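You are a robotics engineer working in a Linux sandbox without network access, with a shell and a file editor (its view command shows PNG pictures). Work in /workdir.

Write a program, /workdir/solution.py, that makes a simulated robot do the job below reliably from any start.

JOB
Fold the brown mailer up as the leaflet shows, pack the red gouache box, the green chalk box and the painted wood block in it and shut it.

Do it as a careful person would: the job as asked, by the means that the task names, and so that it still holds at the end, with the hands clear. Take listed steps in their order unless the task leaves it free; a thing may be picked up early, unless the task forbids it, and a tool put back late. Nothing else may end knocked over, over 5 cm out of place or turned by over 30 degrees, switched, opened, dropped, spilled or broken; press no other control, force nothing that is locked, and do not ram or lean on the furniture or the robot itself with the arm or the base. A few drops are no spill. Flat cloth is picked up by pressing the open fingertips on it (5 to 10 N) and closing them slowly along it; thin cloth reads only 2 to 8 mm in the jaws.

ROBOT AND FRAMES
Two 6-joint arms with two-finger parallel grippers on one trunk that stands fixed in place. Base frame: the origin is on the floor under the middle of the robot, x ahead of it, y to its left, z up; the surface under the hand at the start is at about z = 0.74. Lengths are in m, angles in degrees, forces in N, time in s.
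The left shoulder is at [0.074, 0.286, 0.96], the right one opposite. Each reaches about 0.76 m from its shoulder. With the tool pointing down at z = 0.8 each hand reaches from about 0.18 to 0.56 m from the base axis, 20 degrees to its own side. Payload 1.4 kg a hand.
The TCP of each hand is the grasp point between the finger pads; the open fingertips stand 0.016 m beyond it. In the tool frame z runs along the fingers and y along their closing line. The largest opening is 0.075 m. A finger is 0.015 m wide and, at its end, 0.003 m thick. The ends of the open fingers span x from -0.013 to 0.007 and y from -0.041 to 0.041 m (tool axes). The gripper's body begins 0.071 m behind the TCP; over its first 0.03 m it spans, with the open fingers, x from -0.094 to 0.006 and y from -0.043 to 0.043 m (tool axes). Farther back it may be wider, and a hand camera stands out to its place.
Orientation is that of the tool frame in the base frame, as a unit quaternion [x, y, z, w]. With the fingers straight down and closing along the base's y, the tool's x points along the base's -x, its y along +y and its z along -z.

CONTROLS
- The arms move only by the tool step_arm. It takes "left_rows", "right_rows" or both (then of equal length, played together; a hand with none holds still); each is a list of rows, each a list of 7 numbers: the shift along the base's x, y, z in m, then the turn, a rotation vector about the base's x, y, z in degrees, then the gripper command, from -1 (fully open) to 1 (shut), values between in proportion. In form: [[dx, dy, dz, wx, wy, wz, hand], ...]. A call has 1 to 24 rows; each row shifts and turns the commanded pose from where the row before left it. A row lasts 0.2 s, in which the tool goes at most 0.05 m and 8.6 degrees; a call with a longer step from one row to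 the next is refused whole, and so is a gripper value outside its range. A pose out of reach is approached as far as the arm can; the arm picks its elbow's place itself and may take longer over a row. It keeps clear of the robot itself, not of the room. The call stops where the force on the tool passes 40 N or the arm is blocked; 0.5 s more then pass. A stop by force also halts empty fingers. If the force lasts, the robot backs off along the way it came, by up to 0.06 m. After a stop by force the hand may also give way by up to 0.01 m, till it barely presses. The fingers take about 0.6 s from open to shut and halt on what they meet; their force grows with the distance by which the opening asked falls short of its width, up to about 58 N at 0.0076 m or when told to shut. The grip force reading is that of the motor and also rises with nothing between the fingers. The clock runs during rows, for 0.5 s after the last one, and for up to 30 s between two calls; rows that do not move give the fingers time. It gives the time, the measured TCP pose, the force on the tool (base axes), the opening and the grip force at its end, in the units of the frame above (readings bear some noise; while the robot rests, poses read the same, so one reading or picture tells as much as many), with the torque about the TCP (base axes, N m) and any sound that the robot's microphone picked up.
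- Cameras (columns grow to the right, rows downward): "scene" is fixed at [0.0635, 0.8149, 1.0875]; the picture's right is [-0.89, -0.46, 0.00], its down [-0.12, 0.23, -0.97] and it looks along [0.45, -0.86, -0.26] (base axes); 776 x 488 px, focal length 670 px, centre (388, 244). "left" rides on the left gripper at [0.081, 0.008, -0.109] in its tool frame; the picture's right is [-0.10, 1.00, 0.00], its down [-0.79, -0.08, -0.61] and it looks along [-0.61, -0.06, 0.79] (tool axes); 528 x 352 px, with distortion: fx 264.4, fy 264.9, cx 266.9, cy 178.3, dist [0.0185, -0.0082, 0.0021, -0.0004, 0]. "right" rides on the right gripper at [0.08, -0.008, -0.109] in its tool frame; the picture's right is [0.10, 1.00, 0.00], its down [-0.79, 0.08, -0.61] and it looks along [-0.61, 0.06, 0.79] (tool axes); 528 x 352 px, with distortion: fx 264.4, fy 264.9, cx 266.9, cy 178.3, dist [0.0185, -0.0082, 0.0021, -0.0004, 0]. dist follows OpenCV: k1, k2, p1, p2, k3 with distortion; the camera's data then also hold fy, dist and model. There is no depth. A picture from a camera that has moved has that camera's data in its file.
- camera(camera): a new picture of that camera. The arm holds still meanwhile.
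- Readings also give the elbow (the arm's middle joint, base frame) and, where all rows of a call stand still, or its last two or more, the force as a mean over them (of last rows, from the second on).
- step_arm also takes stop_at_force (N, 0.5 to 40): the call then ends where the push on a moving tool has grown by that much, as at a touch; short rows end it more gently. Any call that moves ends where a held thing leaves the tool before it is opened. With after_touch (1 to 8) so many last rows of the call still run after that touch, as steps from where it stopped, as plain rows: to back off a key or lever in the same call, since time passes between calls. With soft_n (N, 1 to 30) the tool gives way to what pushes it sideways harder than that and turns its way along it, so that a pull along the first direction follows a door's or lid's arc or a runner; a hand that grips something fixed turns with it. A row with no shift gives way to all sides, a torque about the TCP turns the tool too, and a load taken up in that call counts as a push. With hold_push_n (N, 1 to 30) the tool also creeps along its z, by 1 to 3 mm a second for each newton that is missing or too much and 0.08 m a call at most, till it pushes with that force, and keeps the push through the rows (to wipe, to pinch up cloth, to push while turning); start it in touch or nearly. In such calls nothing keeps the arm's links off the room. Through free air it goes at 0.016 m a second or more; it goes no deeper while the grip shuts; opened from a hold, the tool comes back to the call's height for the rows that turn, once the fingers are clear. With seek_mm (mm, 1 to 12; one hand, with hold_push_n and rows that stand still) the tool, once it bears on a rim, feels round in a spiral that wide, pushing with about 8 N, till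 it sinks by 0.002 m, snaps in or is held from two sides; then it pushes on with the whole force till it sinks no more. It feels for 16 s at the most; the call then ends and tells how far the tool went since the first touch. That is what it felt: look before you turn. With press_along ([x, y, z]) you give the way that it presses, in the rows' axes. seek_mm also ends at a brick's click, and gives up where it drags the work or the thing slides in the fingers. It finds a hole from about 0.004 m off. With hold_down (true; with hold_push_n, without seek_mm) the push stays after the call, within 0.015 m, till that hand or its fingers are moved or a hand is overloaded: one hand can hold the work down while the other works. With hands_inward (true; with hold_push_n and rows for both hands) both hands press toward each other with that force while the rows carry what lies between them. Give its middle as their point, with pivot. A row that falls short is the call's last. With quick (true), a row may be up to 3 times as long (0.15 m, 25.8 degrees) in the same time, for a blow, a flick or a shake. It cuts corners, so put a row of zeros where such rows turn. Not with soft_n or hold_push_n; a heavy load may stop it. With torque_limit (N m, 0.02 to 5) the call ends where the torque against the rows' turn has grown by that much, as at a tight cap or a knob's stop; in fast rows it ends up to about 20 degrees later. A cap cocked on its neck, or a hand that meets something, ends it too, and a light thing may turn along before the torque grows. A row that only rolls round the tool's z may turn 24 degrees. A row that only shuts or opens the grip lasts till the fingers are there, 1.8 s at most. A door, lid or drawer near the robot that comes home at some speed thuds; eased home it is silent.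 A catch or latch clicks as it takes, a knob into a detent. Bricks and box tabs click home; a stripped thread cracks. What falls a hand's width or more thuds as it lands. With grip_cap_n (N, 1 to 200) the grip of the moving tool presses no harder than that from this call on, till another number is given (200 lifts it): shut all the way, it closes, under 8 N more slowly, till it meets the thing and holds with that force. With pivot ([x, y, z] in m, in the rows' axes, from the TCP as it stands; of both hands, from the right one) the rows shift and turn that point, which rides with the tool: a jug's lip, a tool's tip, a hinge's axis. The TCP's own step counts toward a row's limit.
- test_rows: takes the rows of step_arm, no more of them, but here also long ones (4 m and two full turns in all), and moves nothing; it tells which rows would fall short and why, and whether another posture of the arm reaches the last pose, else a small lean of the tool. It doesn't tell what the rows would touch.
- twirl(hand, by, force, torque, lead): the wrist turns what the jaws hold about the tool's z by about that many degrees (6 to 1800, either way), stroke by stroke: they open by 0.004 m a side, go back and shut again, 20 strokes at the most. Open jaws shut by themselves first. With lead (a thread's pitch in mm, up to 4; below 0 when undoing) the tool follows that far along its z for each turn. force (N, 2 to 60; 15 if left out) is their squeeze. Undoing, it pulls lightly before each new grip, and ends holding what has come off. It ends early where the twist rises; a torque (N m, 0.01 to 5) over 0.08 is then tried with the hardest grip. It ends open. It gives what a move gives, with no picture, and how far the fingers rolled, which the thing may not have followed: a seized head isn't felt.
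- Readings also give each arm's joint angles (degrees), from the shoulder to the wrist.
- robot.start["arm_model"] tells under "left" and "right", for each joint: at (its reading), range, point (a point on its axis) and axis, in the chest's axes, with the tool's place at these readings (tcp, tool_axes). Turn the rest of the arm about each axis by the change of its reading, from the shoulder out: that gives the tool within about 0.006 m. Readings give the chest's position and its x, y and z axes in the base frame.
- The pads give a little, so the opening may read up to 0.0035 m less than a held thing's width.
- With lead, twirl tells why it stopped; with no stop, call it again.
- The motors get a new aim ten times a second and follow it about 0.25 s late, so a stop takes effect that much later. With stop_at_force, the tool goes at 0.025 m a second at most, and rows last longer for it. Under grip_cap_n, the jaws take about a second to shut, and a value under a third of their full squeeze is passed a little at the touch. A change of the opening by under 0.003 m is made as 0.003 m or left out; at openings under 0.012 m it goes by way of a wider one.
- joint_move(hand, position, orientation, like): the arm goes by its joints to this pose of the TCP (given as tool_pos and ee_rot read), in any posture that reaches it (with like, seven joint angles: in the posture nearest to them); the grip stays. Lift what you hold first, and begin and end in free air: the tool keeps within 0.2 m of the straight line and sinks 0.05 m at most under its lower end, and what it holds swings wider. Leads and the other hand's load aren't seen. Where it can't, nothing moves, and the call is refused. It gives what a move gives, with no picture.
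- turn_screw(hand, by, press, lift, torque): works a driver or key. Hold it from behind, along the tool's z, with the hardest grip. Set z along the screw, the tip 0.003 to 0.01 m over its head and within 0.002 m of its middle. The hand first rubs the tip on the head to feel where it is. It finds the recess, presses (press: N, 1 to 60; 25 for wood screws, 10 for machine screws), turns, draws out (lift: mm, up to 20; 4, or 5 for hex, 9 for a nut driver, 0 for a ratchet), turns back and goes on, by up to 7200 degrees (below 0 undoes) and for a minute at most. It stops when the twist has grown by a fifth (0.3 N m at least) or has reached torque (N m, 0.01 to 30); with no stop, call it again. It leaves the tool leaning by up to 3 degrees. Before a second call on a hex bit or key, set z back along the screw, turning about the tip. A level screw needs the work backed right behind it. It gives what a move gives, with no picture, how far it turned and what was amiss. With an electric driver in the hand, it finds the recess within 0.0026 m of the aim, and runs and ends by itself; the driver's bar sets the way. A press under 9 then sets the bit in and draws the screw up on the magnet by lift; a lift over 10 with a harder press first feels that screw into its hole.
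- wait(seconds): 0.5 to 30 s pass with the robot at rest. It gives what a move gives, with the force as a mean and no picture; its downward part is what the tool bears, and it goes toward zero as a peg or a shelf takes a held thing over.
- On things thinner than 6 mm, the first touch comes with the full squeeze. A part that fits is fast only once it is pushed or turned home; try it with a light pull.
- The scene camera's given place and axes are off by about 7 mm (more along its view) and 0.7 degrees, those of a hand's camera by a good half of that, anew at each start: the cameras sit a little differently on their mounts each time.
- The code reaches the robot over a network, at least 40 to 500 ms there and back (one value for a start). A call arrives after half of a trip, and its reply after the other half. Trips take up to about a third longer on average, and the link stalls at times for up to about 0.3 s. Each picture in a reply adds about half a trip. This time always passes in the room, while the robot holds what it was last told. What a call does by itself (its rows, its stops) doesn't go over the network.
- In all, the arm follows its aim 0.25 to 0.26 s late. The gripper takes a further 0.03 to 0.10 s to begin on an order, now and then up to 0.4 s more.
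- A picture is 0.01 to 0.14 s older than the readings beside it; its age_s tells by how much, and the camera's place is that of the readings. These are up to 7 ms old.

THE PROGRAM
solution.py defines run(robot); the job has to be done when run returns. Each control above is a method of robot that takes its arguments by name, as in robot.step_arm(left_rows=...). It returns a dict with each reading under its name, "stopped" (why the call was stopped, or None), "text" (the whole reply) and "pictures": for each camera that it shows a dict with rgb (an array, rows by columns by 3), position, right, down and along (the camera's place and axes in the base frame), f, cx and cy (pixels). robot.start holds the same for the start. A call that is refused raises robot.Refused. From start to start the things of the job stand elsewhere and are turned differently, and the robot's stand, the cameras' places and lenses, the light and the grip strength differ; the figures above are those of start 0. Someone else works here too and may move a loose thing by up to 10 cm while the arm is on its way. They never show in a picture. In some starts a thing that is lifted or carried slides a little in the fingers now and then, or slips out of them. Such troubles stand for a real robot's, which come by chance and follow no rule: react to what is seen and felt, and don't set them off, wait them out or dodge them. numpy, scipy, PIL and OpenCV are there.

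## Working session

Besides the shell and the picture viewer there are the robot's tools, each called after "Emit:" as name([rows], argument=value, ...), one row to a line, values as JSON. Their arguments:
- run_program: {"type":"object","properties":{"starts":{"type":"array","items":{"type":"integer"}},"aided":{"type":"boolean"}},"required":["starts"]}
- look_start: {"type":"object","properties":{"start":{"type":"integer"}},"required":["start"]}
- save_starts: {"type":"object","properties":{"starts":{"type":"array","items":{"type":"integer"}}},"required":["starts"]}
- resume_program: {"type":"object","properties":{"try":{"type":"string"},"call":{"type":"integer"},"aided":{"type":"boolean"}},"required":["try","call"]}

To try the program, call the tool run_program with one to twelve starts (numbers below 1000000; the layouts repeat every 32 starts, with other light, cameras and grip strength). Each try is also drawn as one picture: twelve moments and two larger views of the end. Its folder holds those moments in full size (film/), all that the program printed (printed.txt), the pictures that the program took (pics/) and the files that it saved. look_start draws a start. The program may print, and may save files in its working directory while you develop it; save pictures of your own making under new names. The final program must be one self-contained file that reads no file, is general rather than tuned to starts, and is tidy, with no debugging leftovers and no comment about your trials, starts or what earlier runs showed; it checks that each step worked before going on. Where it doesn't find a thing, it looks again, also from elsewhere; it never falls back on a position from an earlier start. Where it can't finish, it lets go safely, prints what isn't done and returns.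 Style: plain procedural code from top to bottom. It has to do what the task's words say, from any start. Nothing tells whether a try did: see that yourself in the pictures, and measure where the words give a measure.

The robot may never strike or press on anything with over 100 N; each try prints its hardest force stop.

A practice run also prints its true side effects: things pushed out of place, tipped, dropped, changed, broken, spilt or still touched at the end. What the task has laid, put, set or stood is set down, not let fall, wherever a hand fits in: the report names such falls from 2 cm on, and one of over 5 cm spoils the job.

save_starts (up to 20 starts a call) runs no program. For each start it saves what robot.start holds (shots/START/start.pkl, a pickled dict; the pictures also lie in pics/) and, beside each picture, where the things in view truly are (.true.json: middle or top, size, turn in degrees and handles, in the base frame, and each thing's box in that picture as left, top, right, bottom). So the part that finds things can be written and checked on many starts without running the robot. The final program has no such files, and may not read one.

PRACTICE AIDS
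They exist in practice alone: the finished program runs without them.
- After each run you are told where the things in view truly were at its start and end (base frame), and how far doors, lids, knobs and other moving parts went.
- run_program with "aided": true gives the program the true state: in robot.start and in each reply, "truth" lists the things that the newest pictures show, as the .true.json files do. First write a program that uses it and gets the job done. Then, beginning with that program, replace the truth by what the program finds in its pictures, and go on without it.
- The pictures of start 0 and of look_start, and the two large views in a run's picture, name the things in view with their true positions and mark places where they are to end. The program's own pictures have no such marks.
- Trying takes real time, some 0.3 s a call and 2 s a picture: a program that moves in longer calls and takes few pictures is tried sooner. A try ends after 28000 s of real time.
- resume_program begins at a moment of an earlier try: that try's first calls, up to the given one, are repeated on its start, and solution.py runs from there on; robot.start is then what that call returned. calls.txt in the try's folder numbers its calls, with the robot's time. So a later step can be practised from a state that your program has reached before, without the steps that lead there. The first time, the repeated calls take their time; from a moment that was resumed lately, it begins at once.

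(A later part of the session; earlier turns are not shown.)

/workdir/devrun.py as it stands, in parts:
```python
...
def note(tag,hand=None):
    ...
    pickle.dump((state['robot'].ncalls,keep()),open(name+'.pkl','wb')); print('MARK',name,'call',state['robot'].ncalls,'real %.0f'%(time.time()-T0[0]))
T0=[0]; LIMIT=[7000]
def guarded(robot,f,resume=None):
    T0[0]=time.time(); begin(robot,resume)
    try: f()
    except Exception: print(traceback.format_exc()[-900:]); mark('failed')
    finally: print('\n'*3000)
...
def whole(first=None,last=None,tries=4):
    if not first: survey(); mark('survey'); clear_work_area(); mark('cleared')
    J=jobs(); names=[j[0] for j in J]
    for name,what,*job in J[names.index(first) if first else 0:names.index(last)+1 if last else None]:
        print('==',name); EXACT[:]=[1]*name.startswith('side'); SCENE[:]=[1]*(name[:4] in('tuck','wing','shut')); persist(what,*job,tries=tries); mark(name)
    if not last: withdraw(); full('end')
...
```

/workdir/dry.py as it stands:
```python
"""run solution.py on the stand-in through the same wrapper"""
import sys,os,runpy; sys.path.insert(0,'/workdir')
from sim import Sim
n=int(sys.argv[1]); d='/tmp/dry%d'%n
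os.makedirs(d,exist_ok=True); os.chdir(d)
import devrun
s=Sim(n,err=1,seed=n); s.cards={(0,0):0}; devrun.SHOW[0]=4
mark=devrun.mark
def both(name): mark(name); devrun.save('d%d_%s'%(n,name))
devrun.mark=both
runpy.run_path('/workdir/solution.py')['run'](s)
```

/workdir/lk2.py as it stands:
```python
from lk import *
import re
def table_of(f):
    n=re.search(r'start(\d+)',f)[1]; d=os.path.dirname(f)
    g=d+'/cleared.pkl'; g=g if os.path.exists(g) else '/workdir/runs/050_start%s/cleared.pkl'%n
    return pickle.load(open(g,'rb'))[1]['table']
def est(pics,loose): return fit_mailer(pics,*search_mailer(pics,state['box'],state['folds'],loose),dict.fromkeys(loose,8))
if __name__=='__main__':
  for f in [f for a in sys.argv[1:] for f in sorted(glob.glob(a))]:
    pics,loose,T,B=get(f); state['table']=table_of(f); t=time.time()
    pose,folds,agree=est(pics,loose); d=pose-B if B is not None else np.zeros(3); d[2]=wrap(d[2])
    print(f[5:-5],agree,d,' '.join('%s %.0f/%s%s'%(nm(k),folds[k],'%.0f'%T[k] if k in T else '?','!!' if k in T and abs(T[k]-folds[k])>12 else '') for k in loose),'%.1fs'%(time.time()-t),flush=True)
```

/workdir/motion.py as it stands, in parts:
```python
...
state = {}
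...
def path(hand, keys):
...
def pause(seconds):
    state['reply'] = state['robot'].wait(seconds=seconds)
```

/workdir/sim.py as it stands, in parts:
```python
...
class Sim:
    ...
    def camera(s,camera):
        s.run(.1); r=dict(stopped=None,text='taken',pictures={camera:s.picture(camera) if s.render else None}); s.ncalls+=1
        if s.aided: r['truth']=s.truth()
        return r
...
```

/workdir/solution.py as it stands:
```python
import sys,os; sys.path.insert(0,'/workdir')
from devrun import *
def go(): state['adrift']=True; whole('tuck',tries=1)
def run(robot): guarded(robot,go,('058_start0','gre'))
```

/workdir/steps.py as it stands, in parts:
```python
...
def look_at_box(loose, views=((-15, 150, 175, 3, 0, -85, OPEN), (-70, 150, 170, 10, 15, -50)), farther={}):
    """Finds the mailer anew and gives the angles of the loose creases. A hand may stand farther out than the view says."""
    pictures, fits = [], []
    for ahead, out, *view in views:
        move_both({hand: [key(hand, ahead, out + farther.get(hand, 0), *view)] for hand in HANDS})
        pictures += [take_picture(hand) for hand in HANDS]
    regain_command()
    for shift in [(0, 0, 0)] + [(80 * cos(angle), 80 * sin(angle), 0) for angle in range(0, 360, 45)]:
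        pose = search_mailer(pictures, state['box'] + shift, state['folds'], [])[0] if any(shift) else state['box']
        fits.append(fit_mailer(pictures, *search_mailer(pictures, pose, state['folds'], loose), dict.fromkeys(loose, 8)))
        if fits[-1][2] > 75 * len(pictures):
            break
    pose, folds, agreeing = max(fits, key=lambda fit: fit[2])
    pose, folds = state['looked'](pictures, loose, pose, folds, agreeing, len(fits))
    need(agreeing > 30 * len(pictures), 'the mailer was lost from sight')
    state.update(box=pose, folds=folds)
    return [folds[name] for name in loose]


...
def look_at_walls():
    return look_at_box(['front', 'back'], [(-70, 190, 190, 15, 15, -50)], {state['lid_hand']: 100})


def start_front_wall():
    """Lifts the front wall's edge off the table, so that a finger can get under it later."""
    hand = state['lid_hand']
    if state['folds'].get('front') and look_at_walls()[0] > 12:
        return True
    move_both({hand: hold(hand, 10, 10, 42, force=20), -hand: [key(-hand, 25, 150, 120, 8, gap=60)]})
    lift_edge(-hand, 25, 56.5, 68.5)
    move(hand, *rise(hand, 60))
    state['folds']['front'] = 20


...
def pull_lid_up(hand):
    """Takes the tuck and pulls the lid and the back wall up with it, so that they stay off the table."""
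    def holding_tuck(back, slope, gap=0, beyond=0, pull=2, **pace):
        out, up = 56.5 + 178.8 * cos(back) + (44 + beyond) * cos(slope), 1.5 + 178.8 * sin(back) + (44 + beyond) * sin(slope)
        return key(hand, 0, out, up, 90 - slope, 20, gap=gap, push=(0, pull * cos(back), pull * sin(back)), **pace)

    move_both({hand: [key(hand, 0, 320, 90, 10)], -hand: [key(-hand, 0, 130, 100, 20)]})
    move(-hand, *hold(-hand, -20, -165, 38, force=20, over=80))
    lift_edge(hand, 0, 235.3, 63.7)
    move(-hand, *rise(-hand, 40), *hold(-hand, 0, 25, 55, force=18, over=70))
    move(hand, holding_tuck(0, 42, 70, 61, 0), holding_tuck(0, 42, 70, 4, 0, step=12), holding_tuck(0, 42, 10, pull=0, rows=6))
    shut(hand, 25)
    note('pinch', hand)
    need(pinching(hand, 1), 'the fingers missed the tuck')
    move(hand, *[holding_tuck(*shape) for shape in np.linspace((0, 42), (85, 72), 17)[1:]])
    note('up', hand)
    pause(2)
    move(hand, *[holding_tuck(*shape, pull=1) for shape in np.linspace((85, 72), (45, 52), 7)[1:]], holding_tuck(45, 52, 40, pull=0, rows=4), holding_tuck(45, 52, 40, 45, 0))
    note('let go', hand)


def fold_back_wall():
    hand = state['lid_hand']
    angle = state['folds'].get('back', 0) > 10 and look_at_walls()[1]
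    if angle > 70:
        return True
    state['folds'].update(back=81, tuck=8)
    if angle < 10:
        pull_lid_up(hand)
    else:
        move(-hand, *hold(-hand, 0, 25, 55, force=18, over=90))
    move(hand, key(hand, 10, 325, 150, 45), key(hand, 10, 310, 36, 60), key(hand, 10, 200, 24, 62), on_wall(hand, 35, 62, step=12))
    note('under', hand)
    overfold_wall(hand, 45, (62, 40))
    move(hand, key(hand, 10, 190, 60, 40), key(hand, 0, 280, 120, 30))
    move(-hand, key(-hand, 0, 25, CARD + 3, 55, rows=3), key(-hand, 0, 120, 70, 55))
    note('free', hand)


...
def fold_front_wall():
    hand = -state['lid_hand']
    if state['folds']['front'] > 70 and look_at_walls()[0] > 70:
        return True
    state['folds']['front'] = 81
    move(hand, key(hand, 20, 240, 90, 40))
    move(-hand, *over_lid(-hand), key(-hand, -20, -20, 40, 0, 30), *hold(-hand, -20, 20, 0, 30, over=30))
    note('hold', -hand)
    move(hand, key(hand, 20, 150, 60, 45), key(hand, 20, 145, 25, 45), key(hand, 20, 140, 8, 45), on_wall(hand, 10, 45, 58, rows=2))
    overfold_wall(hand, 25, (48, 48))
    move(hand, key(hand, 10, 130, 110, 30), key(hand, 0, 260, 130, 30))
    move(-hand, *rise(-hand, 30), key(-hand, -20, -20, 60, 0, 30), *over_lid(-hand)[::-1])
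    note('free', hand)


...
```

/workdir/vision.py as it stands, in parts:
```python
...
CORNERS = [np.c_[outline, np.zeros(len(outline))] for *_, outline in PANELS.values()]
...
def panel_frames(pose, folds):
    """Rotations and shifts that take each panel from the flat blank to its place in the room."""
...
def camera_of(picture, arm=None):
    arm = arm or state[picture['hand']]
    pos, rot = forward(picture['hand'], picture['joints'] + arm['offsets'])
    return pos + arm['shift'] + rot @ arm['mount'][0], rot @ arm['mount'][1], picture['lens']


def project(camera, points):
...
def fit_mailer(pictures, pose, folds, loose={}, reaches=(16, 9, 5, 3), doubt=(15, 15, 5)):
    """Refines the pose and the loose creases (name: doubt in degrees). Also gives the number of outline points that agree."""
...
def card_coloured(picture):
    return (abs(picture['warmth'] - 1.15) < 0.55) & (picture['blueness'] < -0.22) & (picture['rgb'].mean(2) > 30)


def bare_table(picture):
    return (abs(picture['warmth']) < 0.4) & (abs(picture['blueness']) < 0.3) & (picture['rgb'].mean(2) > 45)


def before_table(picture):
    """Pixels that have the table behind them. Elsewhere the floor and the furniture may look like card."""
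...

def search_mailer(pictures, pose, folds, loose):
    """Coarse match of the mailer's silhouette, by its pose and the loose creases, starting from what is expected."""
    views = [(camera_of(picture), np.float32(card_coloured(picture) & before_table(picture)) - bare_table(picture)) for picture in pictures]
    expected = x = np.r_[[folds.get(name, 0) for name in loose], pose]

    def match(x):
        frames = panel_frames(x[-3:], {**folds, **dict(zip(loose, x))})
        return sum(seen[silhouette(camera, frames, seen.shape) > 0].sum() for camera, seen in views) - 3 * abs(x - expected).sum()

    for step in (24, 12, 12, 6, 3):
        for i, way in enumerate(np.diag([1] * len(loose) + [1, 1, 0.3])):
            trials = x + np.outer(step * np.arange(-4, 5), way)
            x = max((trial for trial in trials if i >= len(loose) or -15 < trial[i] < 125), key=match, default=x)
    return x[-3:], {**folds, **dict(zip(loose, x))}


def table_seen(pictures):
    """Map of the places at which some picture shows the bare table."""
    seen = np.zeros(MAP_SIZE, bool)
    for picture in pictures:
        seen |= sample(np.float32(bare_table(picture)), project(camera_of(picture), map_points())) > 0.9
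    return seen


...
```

```bash
cd /workdir; cat lk.py; python3 - <<'E'
import re
s=open('vision.py').read()
new='''def nearest_panels(camera, frames, rays):
    """For every second pixel, the number (from 1) of the panel that is seen there."""
    nearness, panels = np.zeros(rays.shape[:2], np.float32), np.zeros(rays.shape[:2], np.uint8)
    for number, (corners, rot, shift) in enumerate(zip(CORNERS, *frames), 1):
        outline = np.int32(4 * project(camera, corners @ rot.T + shift).clip(-3000, 3000))
        inside = cv2.fillPoly(np.zeros_like(panels), [outline], 1, shift=3) > 0
        near = rays @ rot[:, 2] / ((shift - camera[0]) @ rot[:, 2])
        inside &= near > nearness
        nearness[inside], panels[inside] = near[inside], number
    return panels


def search_crease(pictures, pose, folds, name):
    """The angle of one crease at which the silhouette matches and each panel is evenly lit. This also tells card in front of card."""
    angles = np.arange(-6, 121, 6)
    scores, shapes = np.zeros(len(angles)), [panel_frames(pose, {**folds, name: angle}) for angle in angles]
    for picture in pictures:
        _, axes, (fx, fy, cx, cy, *_) = camera = camera_of(picture)
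        rows, columns = np.indices(picture['warmth'].shape)[:, ::2, ::2]
        rays = np.dstack([(columns - cx) / fx, (rows - cy) / fy, np.ones(rows.shape)]) @ axes.T
        card, seen, light = card_coloured(picture)[::2, ::2], card_or_table(picture)[::2, ::2], np.log(picture['rgb'].mean(2)[::2, ::2] + 10)
        for i, frames in enumerate(shapes):
            panels = nearest_panels(camera, frames, rays)
            panel, lit = panels[card & (panels > 0)], light[card & (panels > 0)]
            mean = np.bincount(panel, lit) / np.maximum(np.bincount(panel), 1)
            scores[i] += seen[panels > 0].sum() - 2 * np.minimum(abs(lit - mean[panel]), 0.6).sum()
    return float(angles[scores.argmax()])


def table_seen('''
s=s.replace('def table_seen(',new,1)
s=s.replace('''def search_mailer(pictures, pose, folds, loose):''','''def card_or_table(picture):
    return np.float32(card_coloured(picture) & before_table(picture)) - bare_table(picture)


def search_mailer(pictures, pose, folds, loose):''')
s=s.replace("np.float32(card_coloured(picture) & before_table(picture)) - bare_table(picture)) for picture in pictures]","card_or_table(picture)) for picture in pictures]")
open('vision.py','w').write(s)
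s=open('steps.py').read()
s=s.replace('''    pose, folds, agreeing = max(fits, key=lambda fit: fit[2])
''','''    pose, folds, _ = max(fits, key=lambda fit: fit[2])
    for name in loose:
        folds[name] = search_crease(pictures, pose, folds, name)
    pose, folds, agreeing = fit_mailer(pictures, pose, folds, dict.fromkeys(loose, 2), reaches=(6, 3))
''')
open('steps.py','w').write(s)
s=open('lk2.py').read()
s=s.replace('''def est(pics,loose): return fit_mailer(pics,*search_mailer(pics,state['box'],state['folds'],loose),dict.fromkeys(loose,8))''','''def est(pics,loose):
    pose,folds,_=fit_mailer(pics,*search_mailer(pics,state['box'],state['folds'],loose),dict.fromkeys(loose,8))
    for name in loose: folds[name]=search_crease(pics,pose,folds,name)
    return fit_mailer(pics,pose,folds,dict.fromkeys(loose,2),reaches=(6,3))''')
open('lk2.py','w').write(s)
E
ls runs/*/look*.pics | wc -l; python3 lk2.py 'runs/05[0-8]*/look*.pics' 'runs/06*/look*.pics' 2>&1 | cut -c1-150
```

```text
"""offline work on saved looks"""
from devrun import *
import glob,sys
def get(f):
    pics,loose,T,B,st=pickle.load(open(f,'rb')); state.clear(); state.update(st); return [whole_pic(p) for p in pics],loose,T,B
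def draw(p,pose,folds,col=(255,0,0),im=None):
    im=np.uint8(p['rgb'].clip(0,255)).copy() if im is None else im; cam=camera_of(p)
    for c,r,s in zip(CORNERS,*panel_frames(pose,folds)): cv2.polylines(im,[np.int32(project(cam,c@r.T+s).clip(-3000,3000))],True,col,1)
    return im
if __name__=='__main__':
    rows=[]
    for f in sys.argv[1:]:
        pics,loose,T,B=get(f); F=dict(state['folds']); F.update({k:v for k,v in T.items()}); print(f,loose,state['box'],B,{nm(k):round(v) for k,v in state['folds'].items()},{nm(k):round(v) for k,v in T.items() if abs(v)>3})
        rows+=[draw(p,B if B is not None else state['box'],F) for p in pics]
    cv2.imwrite('v/s.png',np.vstack([np.hstack(rows[i:i+2]) for i in range(0,len(rows),2)])[...,::-1])
79
050_start0/look088 294 [-5.7  4.4  0.1] front 25/31 back -1/-0 0.8s
050_start0/look110 197 [-5.   4.9 -0.4] front 17/23 back 73/75 0.8s
050_start0/look122 234 [-4.7  0.9 -0.2] front 78/80 back 73/75 0.8s
050_start1/look116 407 [-0.4  0.1 -0.7] front 28/32 back -2/-0 0.7s
050_start1/look138 253 [-0.5  0.  -1.1] front 19/24 back 77/78 0.7s
050_start1/look150 285 [-0.7 -3.  -1. ] front 78/79 back 75/78 0.7s
050_start1/look160 844 [-0.8 -0.7 -0.3] front 80/79 back 66/? 1.5s
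050_start1/look183 772 [-0.4 -1.1 -0.2] front 79/? back 78/? front ear-1 28/28 back ear-1 6/8 2.8s
050_start1/look206 759 [-1.4 -1.4 -0.1] front 80/? back 78/? front ear-1 29/29 back ear-1 16/18 2.7s
050_start10/look118 320 [ 2.6 -3.7  1.4] front 26/31 back -1/0 0.8s
050_start10/look140 215 [ 3.4 -4.5  1.7] front 17/23 back 78/78 0.8s
050_start10/look152 255 [ 3.3 -1.1  1.5] front 78/80 back 73/75 0.8s
050_start10/look162 823 [ 4.4 -1.5  1. ] front 81/80 back 66/? 1.5s
050_start10/look185 753 [ 4.6 -2.2  0.7] front 81/? back 80/? front ear-1 30/27 back ear-1 85/85 2.7s
050_start10/look201 759 [ 4.6 -2.5  0.8] front 81/? back 80/? front ear-1 30/28 back ear-1 86/85 2.8s
050_start11/look086 450 [-1.1  0.6  0.6] front 29/34 back -1/0 0.9s
050_start11/look108 299 [-1.2  0.9  0.3] front 20/25 back 76/78 0.8s
050_start11/look120 342 [-1.6  3.9  0.4] front 78/79 back 75/78 0.8s
050_start2/look115 437 [-0.4  3.   0.1] front 22/28 back -2/-0 0.8s
050_start2/look137 265 [ 0.2  2.3 -0.2] front 12/20 back 75/76 1.0s
050_start2/look149 302 [-0.1  7.3 -0.3] front 78/79 back 74/76 0.9s
050_start3/look103 431 [ 3.2 -0.9 -0.3] front -2/0 back -1/0 0.8s
050_start3/look114 423 [ 3.  -1.2 -0.4] front -2/0 back -1/0 0.9s
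050_start4/look103 493 [ 3.  -2.5 -0.6] front 26/30 back -1/-0 0.9s
050_start4/look125 364 [ 3.  -3.  -0.2] front 19/22 back 77/78 0.9s
050_start4/look137 388 [ 3.4 -4.8 -0.3] front 78/79 back 76/78 0.9s
050_start4/look147 826 [ 1.3 -2.  -0.4] front 81/79 back 68/? 1.5s
050_start4/look170 755 [ 0.9 -3.3  0.1] front 80/? back 77/? front ear-1 24/26 back ear-1 15/18 2.6s
050_start4/look193 754 [ 1.6 -2.9  0.1] front 80/? back 78/? front ear-1 26/27 back ear-1 16/18 2.9s
050_start5/look120 323 [-3.4 -0.4 -0.2] front 31/35 back -1/-0 0.8s
050_start5/look142 225 [-2.6 -3.   0.4] front 19/26 back 78/80 0.9s
050_start5/look154 260 [-0.9  1.   0.3] front 78/81 back 78/80 0.9s
050_start6/look093 477 [ 3.1  0.1 -0.8] front 30/36 back -1/-0 0.9s
050_start6/look115 313 [ 2.6 -0.  -0.2] front 20/27 back 80/81 0.8s
050_start6/look127 355 [ 3.1 -2.8 -0. ] front 78/80 back 77/80 0.9s
050_start7/look100 468 [ 2.8 -3.7 -0. ] front 22/27 back -1/-0 1.0s
050_start7/look119 479 [ 1.3 -3.1 -0.1] front 15/20 back -2/-0 1.0s
050_start7/look141 307 [ 3.4 -3.7  0.3] front 13/20 back 75/76 0.9s
050_start7/look153 346 [ 3.4 -0.4  0.2] front 78/80 back 73/76 0.9s
050_start7/look163 786 [ 1.  -0.4 -0.8] front 81/80 back 64/? 1.9s
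050_start7/look186 788 [ 0.5 -2.1 -0.6] front 81/? back 76/? front ear-1 27/26 back ear-1 15/18 2.8s
050_start7/look209 799 [ 1.1 -2.  -0.6] front 81/? back 76/? front ear-1 29/28 back ear-1 15/18 3.1s
050_start8/look093 462 [-6.5  0.7  0.1] front -2/0 back -2/-0 0.9s
050_start8/look104 475 [-6.   0.5  0.1] front -2/0 back -2/0 0.9s
050_start9/look081 346 [-3.6  1.1  0.1] front -3/1 back -2/-0 0.9s
050_start9/look092 325 [-3.9 -0.   0. ] front 27/32 back -1/0 1.0s
050_start9/look114 220 [-4.3 -2.7  0.5] front 16/24 back 76/78 0.9s
050_start9/look126 254 [-4.8  1.8  0.2] front 78/80 back 74/77 0.9s
053_start0/look133 866 [-3.8  3.2  0. ] front 81/80 back 63/? 1.7s
053_start0/look164 784 [-4.1  3.   0.1] front 76/? back 76/? front ear-1 90/94 back ear-1 10/13 2.8s
054_start0/look133 856 [-4.2  3.7  0.2] front 81/80 back 63/? 1.8s
058_start0/look133 833 [-4.1  3.2  0. ] front 81/80 back 69/? 1.8s
058_start0/look166 817 [-4.5  3.2  0.3] front 77/? back 76/? front ear-1 90/92 back ear-1 84/88 2.9s
058_start0/look196 796 [-3.8  3.4  0.4] front 80/? back 76/? front ear+1 90/92 back ear+1 79/87 2.8s
058_start0/look202 796 [-3.7  3.2  0.4] front 80/? back 76/? 1.7s
058_start0/look232 758 [-3.1  3.9 -0.2] outer-1 92/90 inner-1 84/85 1.7s
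058_start0/look238 808 [-2.5  4.3 -0.4] front 89/? back 89/? 1.7s
058_start0/look275 814 [-4.1  3.7  0. ] outer+1 91/90 inner+1 84/88 1.6s
058_start0/look278 408 [-3.3  4.8  0.4]  0.3s
058_start0/look292 417 [-1.9  4.6  0.2]  0.3s
058_start0/look306 411 [-2.8  4.7  0.5]  0.3s
058_start0/look364 409 [-3.5  4.6  0.5]  0.3s
058_start0/look422 416 [-3.2  4.4  0.5]  0.3s
060_start0/look308 413 [-3.2  4.7  0.5]  0.3s
060_start0/look325 961 [-5.3  4.6  0.4] tuck 5/7 1.0s
060_start0/look339 963 [-6.7  4.8  0.2] tuck 50/46 1.1s
060_start0/look357 1001 [-5.5  4.4  0. ] wing-1 97/98 1.0s
060_start0/look372 1015 [-5.2  4.1 -0.1] wing+1 113/95!! 1.0s
060_start0/look379 1015 [-4.9  4.3 -0.1] lid 1/-0 tuck 47/45 1.6s
060_start0/look400 630 [-4.4  3.3  1.6] lid 14/11 tuck 43/44 1.6s
061_start0/look311 861 [-5.4  4.4  0.5] tuck 10/7 1.1s
061_start0/look325 1008 [-6.5  4.1  0.3] tuck 74/72 1.2s
061_start0/look348 1097 [-5.2  3.9  0.7] lid 0/-0 tuck 67/72 1.7s
061_start0/look366 1048 [-6.2  4.   0.5] lid 96/91 tuck 82/88 1.7s
```

```bash
cd /workdir; python3 - <<'E'
s=open('steps.py').read()
s=s.replace("look_at_walls()[0] > 12:","look_at_walls()[0] > 9:")
s=s.replace("    if angle > 70:\n        return True","    if angle > 62:\n        return True")
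s=s.replace("if state['folds']['front'] > 70 and look_at_walls()[0] > 70:","if state['folds']['front'] > 62 and look_at_walls()[0] > 62:")
s=s.replace("""    note('pinch', hand)
    folded = read_gap""","""    pause(2)
    note('pinch', hand)
    folded = read_gap""")
open('steps.py','w').write(s)
s=open('devrun.py').read()
s=s.replace("LIMIT=[7000]","LIMIT=[9000]")
open('devrun.py','w').write(s)
open('solution.py','w').write('''import sys; sys.path.insert(0,'/workdir')
from devrun import *
def run(robot): guarded(robot,lambda:whole(tries=3))
''')
E
(time python3 dry.py 23 > /tmp/d23.txt 2>&1) 2>&1 | grep real & (time python3 dry.py 6 > /tmp/d6.txt 2>&1) 2>&1 | grep real; wait; for n in 23 6; do grep -E "MARK|Trying|Trouble|WRONG|Error|CLEAR|margin|STOP" /tmp/d$n.txt | cut -c1-170; done
```

```text
real	5m0.398s
real	5m8.073s
MARK survey call 31 real 13
 47  58 parked r e(5,-1,4) w6 F(0,0,0) g75 margin-2  {rf1|red gouache box 13 rf-1|red gouache box 13} <>
 50  64 hover  r e(-2,-1,-1) w0 F(0,0,0) g75 margin-3  {} <>
MARK cleared call 54 real 29
MARK turn call 84 real 46
MARK edge call 93 real 54
 98 160 top    r e(-1,8,-2) w1 F(1,5,3) g60 T=62 CLEAR41  {rf-1|table 7 lf1|Lid 12 lf-1|Lid 12 rf-1|T 13} <>
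MARK back call 114 real 70
117 215 hold   r e(2,-1,2) w1 F(-4,2,29) g0 B=74 T=53 margin0  {rwrist|T 4 rf1|base 8 rf-1|base 8} <>
120 225 dwelt  l e(0,0,1) w1 F(0,1,6) g0 F=136 rfe=-3 lfe=-3 CLEAR39  {rwrist|T 4} <base|rfe 6 base|lfe 6>
123 235 free   l e(0,4,2) w1 F(0,0,0) g0 F=84 T=31 rfe=-1 lfe=-1 box(-1,-2,0) margin0  {rwrist|T 4} <base|rfe 6 base|lfe 6>
MARK front call 126 real 78
129 247 grip   r e(-1,3,-1) w1 F(0,0,1) g3 F=88 box(-3,-4,0) margin1  {rf1|F 8 rf-1|F 10} <>
MARK box call 137 real 84
MARK ears+1 call 167 real 98
MARK ears-1 call 197 real 114
230 460 crest  l e(9,3,4) w4 F(2,-7,23) g15 F=80 lt=59 lI=120 |90.0 59.1 120.5| tilt1 CLEAR42  {lf1|lO 17 lf-1|lI 25 rf1|F 31 rf1|rfe 6 rf-1|rO 21 lbody|lt 26} <lfe|lt 22
231 462 crest  l e(10,1,4) w5 F(3,0,20) g22 lt=56 lI=114 |90.3 55.7 114.5| box(20,3,5) tilt1 CLEAR34  {lbody|lt 30 lf1|lO 56 lf-1|lI 52 rf1|F 37 rf1|rfe 5 rf-1|rfe 6 rf-1
232 464 crest  l e(9,4,2) w4 F(5,1,7) g9 lI=124 |90.0 55.7 124.3| box(19,6,5) tilt1 CLEAR44  {lbody|lt 38 lf1|lO 55 lf-1|lI 56 rf1|F 18 rf1|rfe 5 rf-1|rfe 7 rf-1|rO 26} <
236 473 crest  l e(11,4,4) w5 F(3,-10,21) g14 lt=67 lI=113 |89.7 66.8 113.4| box(20,4,5) tilt1 CLEAR42  {lbody|lt 20 lf1|lO 17 lf-1|lI 21 rf1|F 24 rf1|rfe 6 rf-1|rfe 7} <
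237 475 crest  l e(10,5,3) w3 F(4,1,21) g20 F=81 lbe=92 lfe=92 lI=110 |90.4 65.4 109.7| tilt2 CLEAR34  {lbody|lt 25 lf1|lO 56 lf-1|lI 50 rf1|F 32 rf1|rfe 7 rf-1|rfe 8} <l
238 477 crest  l e(10,1,1) w4 F(6,-2,1) g10 lbe=90 lfe=90 lI=113 |89.7 67.3 113.0| tilt2 CLEAR44  {lbody|lt 35 lf-1|lI 31 rf1|F 16 rf1|rfe 7 rf-1|rfe 8 rf-1|rO 17 lf1|lO 
243 491 left   l e(-3,2,-3) w1 F(0,0,0) g0 r e(2,3,0) w1 F(0,0,0) g7 lt=79 lI=90 box(20,0,3) CLEAR39  {lbody|lt 9 lf1|lO 16 lf-1|lI 13 rf1|base 18 rf1|F 20 rf1|rfe 7 rf-1
MARK side+1 call 249 real 154
277 560 left   l e(-2,3,-3) w1 F(0,0,0) g0 r e(0,3,1) w0 F(0,0,0) g0 rt=80 rI=90 CLEAR44  {lf1|table 18 lf-1|base 28 rbody|rt 30 rf1|rI 6} <rfe|rO 5 rfe|rt 196 lfe|lt 129
MARK side-1 call 283 real 180
MARK red call 297 real 188
MARK gre call 311 real 200
MARK pai call 327 real 215
333 674 look   lt=81 box(2,1,1) margin4  {} <rfe|rO 5 rfe|rt 121 lfe|lt 90 rbe|rt 146 lbe|lt 117>
         agree 673/1 tuck -5/27 err[-1.9 -0.8 -0.7]  WRONG tuck
335 682 clamp  r e(2,-2,3) w1 F(1,0,1) g3 Lid=9 rW=0 box(-2,0,-3) margin3  {rf-1|Lid 6 rf1|rW 5 rf1|Lid 7} <rfe|rO 5 rfe|rt 119 lfe|lt 86 rbe|rt 147 lbe|lt 120>
340 696 free   l e(1,3,-1) w0 F(0,0,0) g0 Lid=2 T=68 box(-5,0,-4) margin3  {rf1|Lid 6 rf1|rW 6 rf-1|Lid 6 rf-1|rW 4} <rfe|rO 5 rfe|rt 105 lfe|lt 67 rbe|rt 151 lbe|lt 131>
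346 701 look   box(2,0,0) margin4  {} <rfe|rO 5 rfe|rt 99 lfe|lt 62 rbe|rt 152 lbe|lt 132>
         agree 670/1 tuck 45/68 err[-1.9 -0.5 -0.3]  WRONG tuck
MARK tuck call 346 real 235
Trying again: the fingers missed the front wall
         agree 736/1 wing-1 -13/5 err[-1.  -0.7 -0.5]  WRONG wing-1
MARK wing+1 call 369 real 261
MARK wing-1 call 378 real 274
Trying again: a place is out of reach of the right arm [515. -50. 935.] [ 10.  76.  14.  94.  13. -55.] -10.669564296525323
395 797 look   margin-10  {} <rbe|rO 5 rbe|rt 177 lbe|lt 155>
Trying again: a place is out of reach of the right arm [514. -50. 935.] [ 10.  76.  14.  94.  13. -55.] -10.805000746699221
406 813 look   margin-10  {} <rbe|rO 5 rbe|rt 177 lbe|lt 155>
Trying again: a place is out of reach of the right arm [514. -50. 935.] [ 10.  76.  14.  94.  13. -55.] -10.795625688689341
417 830 look   margin-10  {} <rbe|rO 5 rbe|rt 177 lbe|lt 155>
Trying again: a place is out of reach of the right arm [513. -50. 935.] [ 10.  76.  14.  94.  13. -55.] -10.635985859376717
    raise Trouble(what)
motion.Trouble: shutting the lid
MARK failed call 422 real 307
MARK survey call 31 real 13
MARK cleared call 44 real 21
MARK turn call 92 real 47
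 96 134 top    r e(-1,9,-4) w2 F(1,5,2) g60 F=60 CLEAR43  {rf-1|table 5 rf-1|F 12} <>
MARK edge call 101 real 55
MARK back call 122 real 71
128 223 dwelt  r e(3,-2,2) w1 F(1,1,5) g0 F=137 rfe=-4 lfe=-3 CLEAR43  {} <base|rfe 6 base|lfe 6>
MARK front call 134 real 79
MARK box call 145 real 84
MARK ears+1 call 175 real 98
MARK ears-1 call 205 real 114
237 458 left   l e(0,2,-1) w0 F(0,0,0) g0 r e(0,2,-1) w1 F(0,0,0) g7 B=85 box(16,4,0) CLEAR41  {lbody|lt 30 lf1|lO 5 lf-1|lI 5 rbody|F 18 rf1|F 9 rf1|rbe 8 rf-1|rbe 11 rf
MARK side+1 call 243 real 139
MARK side-1 call 277 real 163
Trying again: the red gouache box could not be picked up
373 685 look   box(0,3,0) margin1  {rf1|red gouache box 5 rf-1|platform 21} <>
Trying again: the red gouache box could not be picked up
473 837 look   margin1  {} <>
Trying again: the red gouache box could not be picked up
573 990 look   margin1  {} <>
Trying again: the red gouache box could not be picked up
    raise Trouble(what)
motion.Trouble: packing the red gouache box
MARK failed call 670 real 299
```

```bash
cd /workdir; grep -n -A22 "== red" /tmp/d6.txt | cut -c1-200; sed -n '/MARK survey/,/MARK cleared/p' /tmp/d6.txt | cut -c1-200; echo; sed -n '/== side+1/,/MARK side+1/p' /tmp/d23.txt | cut -c1-220 | head -24; sed -n '/== tuck/,/MARK wing+1/p' /tmp/d23.txt | cut -c1-200
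```

```text
135:== red
136-280 534 look    {} <>
137-         agree 407/1  err[-1.  -3.  -0.1] 
138-284 544 hover  r e(0,3,2) w1 F(2,2,0) g75  {} <>
139-         red g score 1.27 at [ 225.8 -390.3   59.7] err [-0.2 -5.3 -0.3] grip [  -1.  -120.3   21. ]
140-285 549 grasp  r e(-1,0,-1) w2 F(0,0,0) g17  {rf-1|platform 45 rf-1|red gouache box 37 rf1|red gouache box 6} <>
141-Trying again: the red gouache box could not be picked up
142-373 685 look   box(0,3,0) margin1  {rf1|red gouache box 5 rf-1|platform 21} <>
143-         agree 407/1  err[-0.1 -3.2 -0.1] 
144-Trying again: the red gouache box could not be picked up
145-473 837 look   margin1  {} <>
146-         agree 406/1  err[-0.1 -3.2 -0.2] 
147-Trying again: the red gouache box could not be picked up
148-573 990 look   margin1  {} <>
149-         agree 407/1  err[-0.1 -3.3 -0.2] 
150-Trying again: the red gouache box could not be picked up
151-Traceback (most recent call last):
152-  File "/workdir/devrun.py", line 82, in guarded
153-    try: f()
154-         ~^^
155-  File "/workdir/solution.py", line 3, in <lambda>
156-    def run(robot): guarded(robot,lambda:whole(tries=3))
157-                                         ~~~~~^^^^^^^^^
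MARK survey call 31 real 13
         edge 147.0 far 785.0 lid hand 1 box [300.5 -10.1 -83.2] red 1.31 [-0.3 -3.3 -0.2] gre 1.98 [ 0.4 -3.8  0.2] pai 1.10 [ 4.9 -3.2 -0.3]
 40  39 hover  l e(-1,1,-2) w0 F(0,0,0) g75  {} <>
         paint score 0.99 at [382.6 316.9 126.8] err [ 2.6 -1.1 -0.2] grip [  1.  -53.2  33. ]
 41  44 grasp  l e(0,-1,0) w0 F(0,0,1) g50  {lf1|painted wood block 12 lf-1|painted wood block 12} <>
 44  52 parked l e(3,0,4) w1 F(0,0,0) g75  {lf1|painted wood block 12 lf-1|painted wood block 13} <>
MARK cleared call 44 real 21

== side+1
203 393 look    {} <>
         agree 840/1 front 82/82 back 88/85 err[ 0.2 -0.6 -0.3] 
204 398 hold   r e(0,1,4) w1 F(-2,-2,24) g50  {rf-1|rO 25} <>
205 403 press  l e(-2,-6,0) w1 F(-1,10,5) g61  {rf-1|rO 33 lf1|table 21 lf1|lI 6} <>
207 410 top    l e(-2,-5,-3) w1 F(0,1,2) g60 B=84 lt=8 lI=71 box(0,-1,0)  {lf1|table 5 lf1|lI 11 rf-1|rO 35} <>
215 421 look   lt=2 lI=38 box(-1,1,0)  {rf-1|rO 28} <>
         agree 777/1 outer-1 -1/0 inner-1 43/38 err[ 1.2 -0.7 -0.2] 
216 426 hold   r e(0,1,4) w1 F(-2,-2,19) g50  {rf-1|rO 19} <>
218 434 in     l e(-4,0,-1) w0 F(0,0,0) g58 lfe=90 lO=90 lt=4 lI=50  {rf-1|rO 30} <>
219 435 level  l e(-1,-4,2) w1 F(-1,0,1) g61 lt=10 lI=71  {rf-1|rO 23} <>
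221 440 drag   r e(-6,-7,-3) w2 F(-4,0,5) g28 F=80 rbe=108 rfe=99 lO=88 box(10,0,6)  {rf-1|rO 21 rf1|rbe 8 rf1|F 9 rbody|F 6} <>
223 444 stroke r e(-3,3,-1) w1 F(-8,6,27) g4 F=76 rbe=90 rfe=85 box(12,1,7)  {rbody|F 19 rf1|rbe 8 rf1|F 11 rf-1|rfe 19 rf1|rfe 8 rf1|base 30 rf-1|rO 7} <>
224 446 rolled l e(-1,-5,2) w1 F(-1,0,1) g48 lbe=98 lfe=93 lO=90 lI=117  {rf1|rfe 10 rf-1|rfe 13 rf-1|rO 8 lf1|lO 6} <>
226 450 crest  l e(6,1,12) w5 F(2,-3,-2) g10 lbe=90 lfe=90 lt=56 lI=123 |89.9 55.9 123.0| box(17,3,5)  {lf1|lO 60 lf-1|lI 35 rf1|rfe 15 rf-1|rfe 9 rf-1|rO 19 rf1|F 18} <lfe|lI 255 lbe|lI 125 lfe|lO 7 lfe|lt 300 lbe|lO 76
227 454 crest  l e(8,-14,4) w4 F(4,-1,23) g33 F=78 lt=46 lI=112 |90.1 46.2 112.3|  {lf1|lO 8 lf-1|lI 9 rf1|F 17 rf1|rfe 15 rf-1|rfe 7 rf-1|rO 14 lbody|lt 24} <lfe|lt 262 lfe|lI 136 lbe|lI 15>
228 456 crest  l e(9,-6,5) w5 F(2,2,25) g18 lt=49 lI=120 |89.9 49.1 120.5| box(18,3,5)  {lbody|lt 57 lf1|lO 42 lf-1|lI 53 rf1|F 16 rf1|rfe 14 rf-1|rfe 6 rf-1|rO 13} <lfe|lt 307 lfe|lI 212 lbe|lO 28 lbe|lI 113 lbe|lt 17>
229 458 crest  l e(9,1,5) w6 F(-7,8,28) g8 B=82 lt=54 lI=126 |90.2 54.0 125.9|  {lbody|lt 41 lf-1|lI 37 rf1|F 30 rf1|rfe 13 rf-1|rfe 7 rf-1|rO 20 lf1|lO 52} <lfe|lt 279 lfe|lI 206 lbe|lO 24 lbe|lI 148 lfe|lO 5 lbe|lt 17>
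230 460 crest  l e(9,3,4) w4 F(2,-7,23) g15 F=80 lt=59 lI=120 |90.0 59.1 120.5| tilt1 CLEAR42  {lf1|lO 17 lf-1|lI 25 rf1|F 31 rf1|rfe 6 rf-1|rO 21 lbody|lt 26} <lfe|lt 224 lfe|lI 123 lbe|lO 16 lbe|lt 9 lbe|lI 68>
231 462 crest  l e(10,1,4) w5 F(3,0,20) g22 lt=56 lI=114 |90.3 55.7 114.5| box(20,3,5) tilt1 CLEAR34  {lbody|lt 30 lf1|lO 56 lf-1|lI 52 rf1|F 37 rf1|rfe 5 rf-1|rfe 6 rf-1|rO 20} <lfe|lt 213 lfe|lI 110 lbe|lO 8 lbe|lt 18 
232 464 crest  l e(9,4,2) w4 F(5,1,7) g9 lI=124 |90.0 55.7 124.3| box(19,6,5) tilt1 CLEAR44  {lbody|lt 38 lf1|lO 55 lf-1|lI 56 rf1|F 18 rf1|rfe 5 rf-1|rfe 7 rf-1|rO 26} <lfe|lt 204 lfe|lI 141 lbe|lt 23 lbe|lO 28 lbe|lI 1
233 467 crest  l e(9,-5,4) w4 F(2,-2,23) g22 lt=60 lI=111 |89.5 60.0 111.3| tilt1  {lf1|lO 8 lf-1|lI 10 rf1|F 24 rf1|rfe 4 rf-1|rfe 7 rf-1|rO 6 lbody|lt 21} <lfe|lt 129 lfe|lI 86 lbe|lO 5 lbe|lt 13 lbe|lI 39>
234 469 crest  l e(10,-5,5) w4 F(4,-4,24) g19 |89.3 60.0 110.2| box(20,5,5) tilt2  {lbody|lt 53 lf1|lO 50 lf-1|lI 49 rf1|F 33 rf1|rfe 4 rf-1|rfe 8 rf-1|rO 5} <lfe|lt 163 lfe|lI 83 lbe|lt 21 lbe|lI 29 lbe|lO 4>
235 471 crest  l e(11,2,5) w6 F(0,4,19) g9 lt=62 lI=118 |89.9 62.4 117.7| tilt2  {lbody|lt 30 lf1|lO 45 lf-1|lI 32 rf1|F 23 rf1|rfe 6 rf-1|rfe 9 rf-1|rO 10} <lfe|lt 118 lfe|lI 83 lbe|lO 6 lbe|lI 36 lbe|lt 17>
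== tuck
333 674 look   lt=81 box(2,1,1) margin4  {} <rfe|rO 5 rfe|rt 121 lfe|lt 90 rbe|rt 146 lbe|lt 117>
         agree 673/1 tuck -5/27 err[-1.9 -0.8 -0.7]  WRONG tuck
335 682 clamp  r e(2,-2,3) w1 F(1,0,1) g3 Lid=9 rW=0 box(-2,0,-3) margin3  {rf-1|Lid 6 rf1|rW 5 rf1|Lid 7} <rfe|rO 5 rfe|rt 119 lfe|lt 86 rbe|rt 147 lbe|lt 120>
337 689 swept  l e(8,3,8) w2 F(-2,1,4) g0 T=115 box(-4,1,-2)  {rf1|Lid 15 rf1|rW 6 rf-1|Lid 10 rf-1|rW 7} <rfe|rO 5 rfe|rt 116 lfe|lt 81 rbe|rt 149 lbe|lt 126>
338 691 dwelt  l e(9,3,8) w3 F(-1,1,4) g0  {rf1|Lid 6 rf-1|Lid 5} <rfe|rO 5 rfe|rt 108 lfe|lt 71 rbe|rt 150 lbe|lt 128>
340 696 free   l e(1,3,-1) w0 F(0,0,0) g0 Lid=2 T=68 box(-5,0,-4) margin3  {rf1|Lid 6 rf1|rW 6 rf-1|Lid 6 rf-1|rW 4} <rfe|rO 5 rfe|rt 105 lfe|lt 67 rbe|rt 151 lbe|lt 131>
346 701 look   box(2,0,0) margin4  {} <rfe|rO 5 rfe|rt 99 lfe|lt 62 rbe|rt 152 lbe|lt 132>
         agree 670/1 tuck 45/68 err[-1.9 -0.5 -0.3]  WRONG tuck
MARK tuck call 346 real 235
== wing+1
348 707 front  r e(-1,-1,-2) w0 F(-4,3,7) g6 rt=81 box(5,2,0)  {rf1|F 18 rf-1|F 24} <rfe|rO 5 rfe|rt 97 lfe|lt 60 rbe|rt 154 lbe|lt 135>
Trying again: the fingers missed the front wall
360 726 look   F=84 Lid=1 rt=84 lt=83 box(1,1,1)  {rf1|F 27 rf-1|F 50} <rfe|rO 5 rfe|rt 90 lfe|lt 54 rbe|rO 6 rbe|rt 178 lbe|lt 155>
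         agree 736/1 wing-1 -13/5 err[-1.  -0.7 -0.5]  WRONG wing-1
362 732 front  r e(3,-1,-2) w1 F(-1,0,0) g3 F=89 box(3,1,0)  {rf1|F 9 rf-1|F 11} <rbe|rO 5 rbe|rt 178 lbe|lt 155>
363 736 sweep  l e(5,2,-1) w1 F(0,1,1) g0 Lid=3 lW=55  {rf1|F 9 rf-1|F 8} <rbe|rO 5 rbe|rt 177 lbe|lt 155>
364 738 sweep  l e(5,2,2) w1 F(1,1,0) g58 lW=31  {rf1|F 9 rf-1|F 9} <rbe|rO 5 rbe|rt 178 lbe|lt 155>
367 743 pinch  l e(15,5,6) w4 F(1,1,1) g5 F=91 Lid=9 lW=9 box(4,0,-1) tilt2  {lf1|Lid 7 rf1|F 8 rf-1|F 8 lf-1|lW 7 lbody|lW 19 lf-1|Lid 9} <rbe|rO 5 rbe|rt 177 lbe|lt 155>
369 751 left   l e(0,0,1) w0 F(0,0,0) g0 r e(1,3,1) w0 F(0,0,0) g15 F=84 Lid=2 lW=18  {lbody|lW 19 lf1|Lid 4 lf-1|Lid 8 rf1|F 7 rf-1|F 8} <rbe|rO 5 rbe|rt 177 lbe|lt 155>
MARK wing+1 call 369 real 261
```

```bash
cd /workdir; grep -v '^$' runs/058_start0/printed.txt | cut -c1-160 | sed -n '/== side+1/,$p' | head -90
```

```text
== side+1
202 463 look  
         agree 806/1 front 80/? back 76/? err[-3.6  3.3  0.4] 
203 470 hold   r e(-5,2,0) w1 F(-3,0,22) g50
204 475 press  l e(-6,-6,-1) w1 F(-4,9,9) g61
206 482 top    l e(0,-5,-6) w2 F(-3,3,1) g60 lI=16 box(5,-9,0)
209 494 in     l e(-4,0,-1) w1 F(-1,2,3) g58 lt=10 lI=31 lO=92 lfe=98 lbe=96
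210 496 level  l e(-2,-5,5) w2 F(-2,1,0) g62 lt=25 lI=43 lO=94 lfe=113 lbe=105 F=78
212 500 drag   r e(3,2,0) w1 F(-2,1,5) g28 lt=30 rfe=94 lO=91 lfe=100 lbe=93 B=74 box(7,-9,0)
214 505 stroke r e(7,3,2) w2 F(-1,0,17) g3 rbe=93 lfe=92 lbe=91 B=85 box(7,-7,1)
215 507 rolled l e(0,-6,4) w2 F(-2,2,3) g47 lI=57 lt=72 lO=86 lbe=89
216 511 STOP stopped in row 11 (left hand): the held thing left the tool; the comma lI=72 lO=89 lt=92 rfe=92 lfe=89
218 515 crest  l e(1,-9,1) w3 F(-1,2,21) g18 lI=89 lt=80 |89.1 80.3 88.8|
219 518 crest  l e(-3,-14,-4) w3 F(-5,3,29) g23 lI=93 lt=77 |90.4 76.6 92.6|
220 520 crest  l e(-3,-11,0) w3 F(-1,-6,26) g18 lI=101 lt=73 |89.4 72.9 101.1|
221 522 crest  l e(-3,-9,-3) w3 F(-7,7,30) g13 lbe=92 lI=105 lt=70 lfe=92 |90.5 69.9 105.1|
222 525 crest  l e(-3,-8,-4) w3 F(-5,5,32) g16 |90.5 69.5 105.9|
223 526 STOP stopped in row 2 (left hand): the force on the tool passed its limit a lbe=90 lI=101 lt=80 lfe=90 [heard: click, click]
224 528 crest  l e(-1,-5,-5) w1 F(-4,2,29) g20 lI=85 lt=95 |89.7 95.1 85.3|
226 535 left   l e(-6,-1,-9) w3 F(2,0,-1) g0 r e(-1,5,-8) w2 F(3,-1,-1) g0 rfe=89 rbe=87 box(3,-9,2)
232 542 look   box(3,-4,0)
         agree 761/1 outer-1 92/90 inner-1 90/85 err[-3.1  3.9 -0.2] 
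MARK side+1 call 232 real 1375
== side-1
238 549 look  
         agree 809/1 front 88/? back 89/? err[-2.5  4.3 -0.4] 
239 556 hold   l e(-15,1,-8) w4 F(-4,2,28) g50 F=88 B=88 box(8,-8,-1)
240 560 press  r e(-5,3,-5) w2 F(-3,9,13) g61
241 564 top    r e(13,-66,-2) w15 F(-1,2,1) g60 box(9,0,-2)
243 571 press  r e(-6,5,-5) w2 F(-3,11,13) g61
244 575 top    r e(12,-66,-1) w15 F(-2,2,0) g60
246 582 press  r e(-7,5,-5) w2 F(-3,12,13) g61
247 586 top    r e(12,-66,-1) w15 F(-2,2,1) g60
249 593 press  r e(-7,-10,-3) w2 F(-4,10,8) g61
251 600 top    r e(-7,-9,-8) w2 F(-2,2,0) g60 rI=12
254 612 in     r e(-7,2,-4) w1 F(0,2,2) g58 rt=15 rI=32 rO=90 rbe=90
255 614 level  r e(-4,-6,2) w2 F(-1,1,0) g62 rt=39 rI=36
256 616 rolled r e(-3,-8,1) w2 F(-2,1,2) g48 rt=92 rO=88 box(9,2,-1)
258 620 crest  r e(3,-11,6) w3 F(-8,1,18) g21 rI=70 rt=94 |89.2 93.5 70.0|
259 624 crest  r e(-1,-15,-6) w3 F(-3,3,26) g27 rI=75 rO=90 rt=89 |90.3 88.7 74.9|
260 626 crest  r e(-1,-11,-1) w3 F(3,-7,22) g19 rI=86 rt=82 |89.1 82.0 86.2|
261 628 crest  r e(0,-11,-3) w4 F(-5,4,26) g18 rI=92 rt=77 |90.4 77.3 91.6|
262 630 crest  r e(-1,-10,-4) w3 F(-3,6,29) g22 |90.4 76.7 92.5|
263 633 crest  r e(0,-8,-5) w3 F(-5,8,29) g25 rI=82 rbe=94 rt=84 rfe=94 |90.5 83.7 81.7|
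264 634 crest  r e(2,-4,1) w3 F(5,-7,13) g10 rbe=90 rI=108 rt=70 rfe=90 |89.8 69.7 108.0| tilt1
265 638 crest  r e(-2,-8,-5) w2 F(-2,3,29) g14 rI=110 |90.4 68.8 109.9|
266 639 STOP stopped in row 2 (left hand): the force on the tool passed its limit a rI=100 rt=80 [heard: click, click]
267 642 crest  r e(0,-10,-1) w1 F(3,-7,26) g18 rI=88 rt=92 |89.5 91.9 87.5|
269 648 left   l e(-3,7,-11) w2 F(2,0,-1) g0 r e(-11,5,-14) w4 F(2,-1,-1) g0 box(7,2,0)
275 655 look   box(4,-5,0)
         agree 771/1 outer+1 91/90 inner+1 98/88 err[-4.1  4.5  0. ] 
MARK side-1 call 275 real 2012
== red
278 658 look  
         agree 403/1  err[-3.4  4.8  0.4] 
281 666 hover  r e(-11,3,-13) w5 F(2,-1,-1) g75
         red g score 0.87 at [ 394.5 -365.8    1.2] err [-8.5  1.2  1.2] grip [-1.   1.2 33. ]
282 672 grasp  r e(-8,-3,-8) w5 F(-2,-1,8) g47
284 678 carry  r e(-6,3,-13) w4 F(-1,3,0) g47 B=89
285 682 down   r e(-8,4,-1) w5 F(-3,1,9) g47 box(1,-4,0)
288 688 inbox  r e(-8,5,-11) w3 F(0,0,-2) g75 box(2,2,1)
         red g score 1.00 err [-1.4  2.8 -2. ] from box [11. -2.  6.] [(11, 0)]
MARK red call 289 real 2148
== gre
292 694 look   box(2,-5,0)
         agree 416/1  err[-2.   4.6  0.2] 
295 702 hover  r e(-10,3,-14) w5 F(4,1,-2) g75
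         green score 1.08 at [ 539.5 -322.   170.9] err [-3.5  3.   0.9] grip [-1.  -9.1 33. ]
296 709 grasp  r e(-5,0,-6) w4 F(-3,-1,8) g42
298 715 carry  r e(-4,2,-13) w4 F(-2,2,0) g42
299 718 down   r e(-8,5,-1) w5 F(-2,3,8) g42
302 724 inbox  r e(-9,5,-12) w3 F(0,-1,-2) g75
         green score 0.56 err [-1.   2.6  2. ] from box [-1.  2.  2.] [(28, 0)]
MARK gre call 303 real 2306
== pai
306 730 look  
         agree 413/1  err[-2.9  4.8  0.5] 
Trying again: the painted wood block could not be picked up
364 813 look   box(4,-5,-1) margin-2
         agree 412/1  err[-3.6  4.8  0.5] 
Trying again: the painted wood block could not be picked up
422 895 look   margin-2
         agree 409/1  err[-3.3  4.5  0.5] 
Trying again: the painted wood block could not be picked up
Traceback (most recent call last):
  File "/workdir/devrun.py", line 82, in guarded
    try: f()
         ~^^
  File "solution.py", line 3, in <lambda>
    def run(robot): guarded(robot,lambda:whole('box',tries=2),('050_start0','front'))
```

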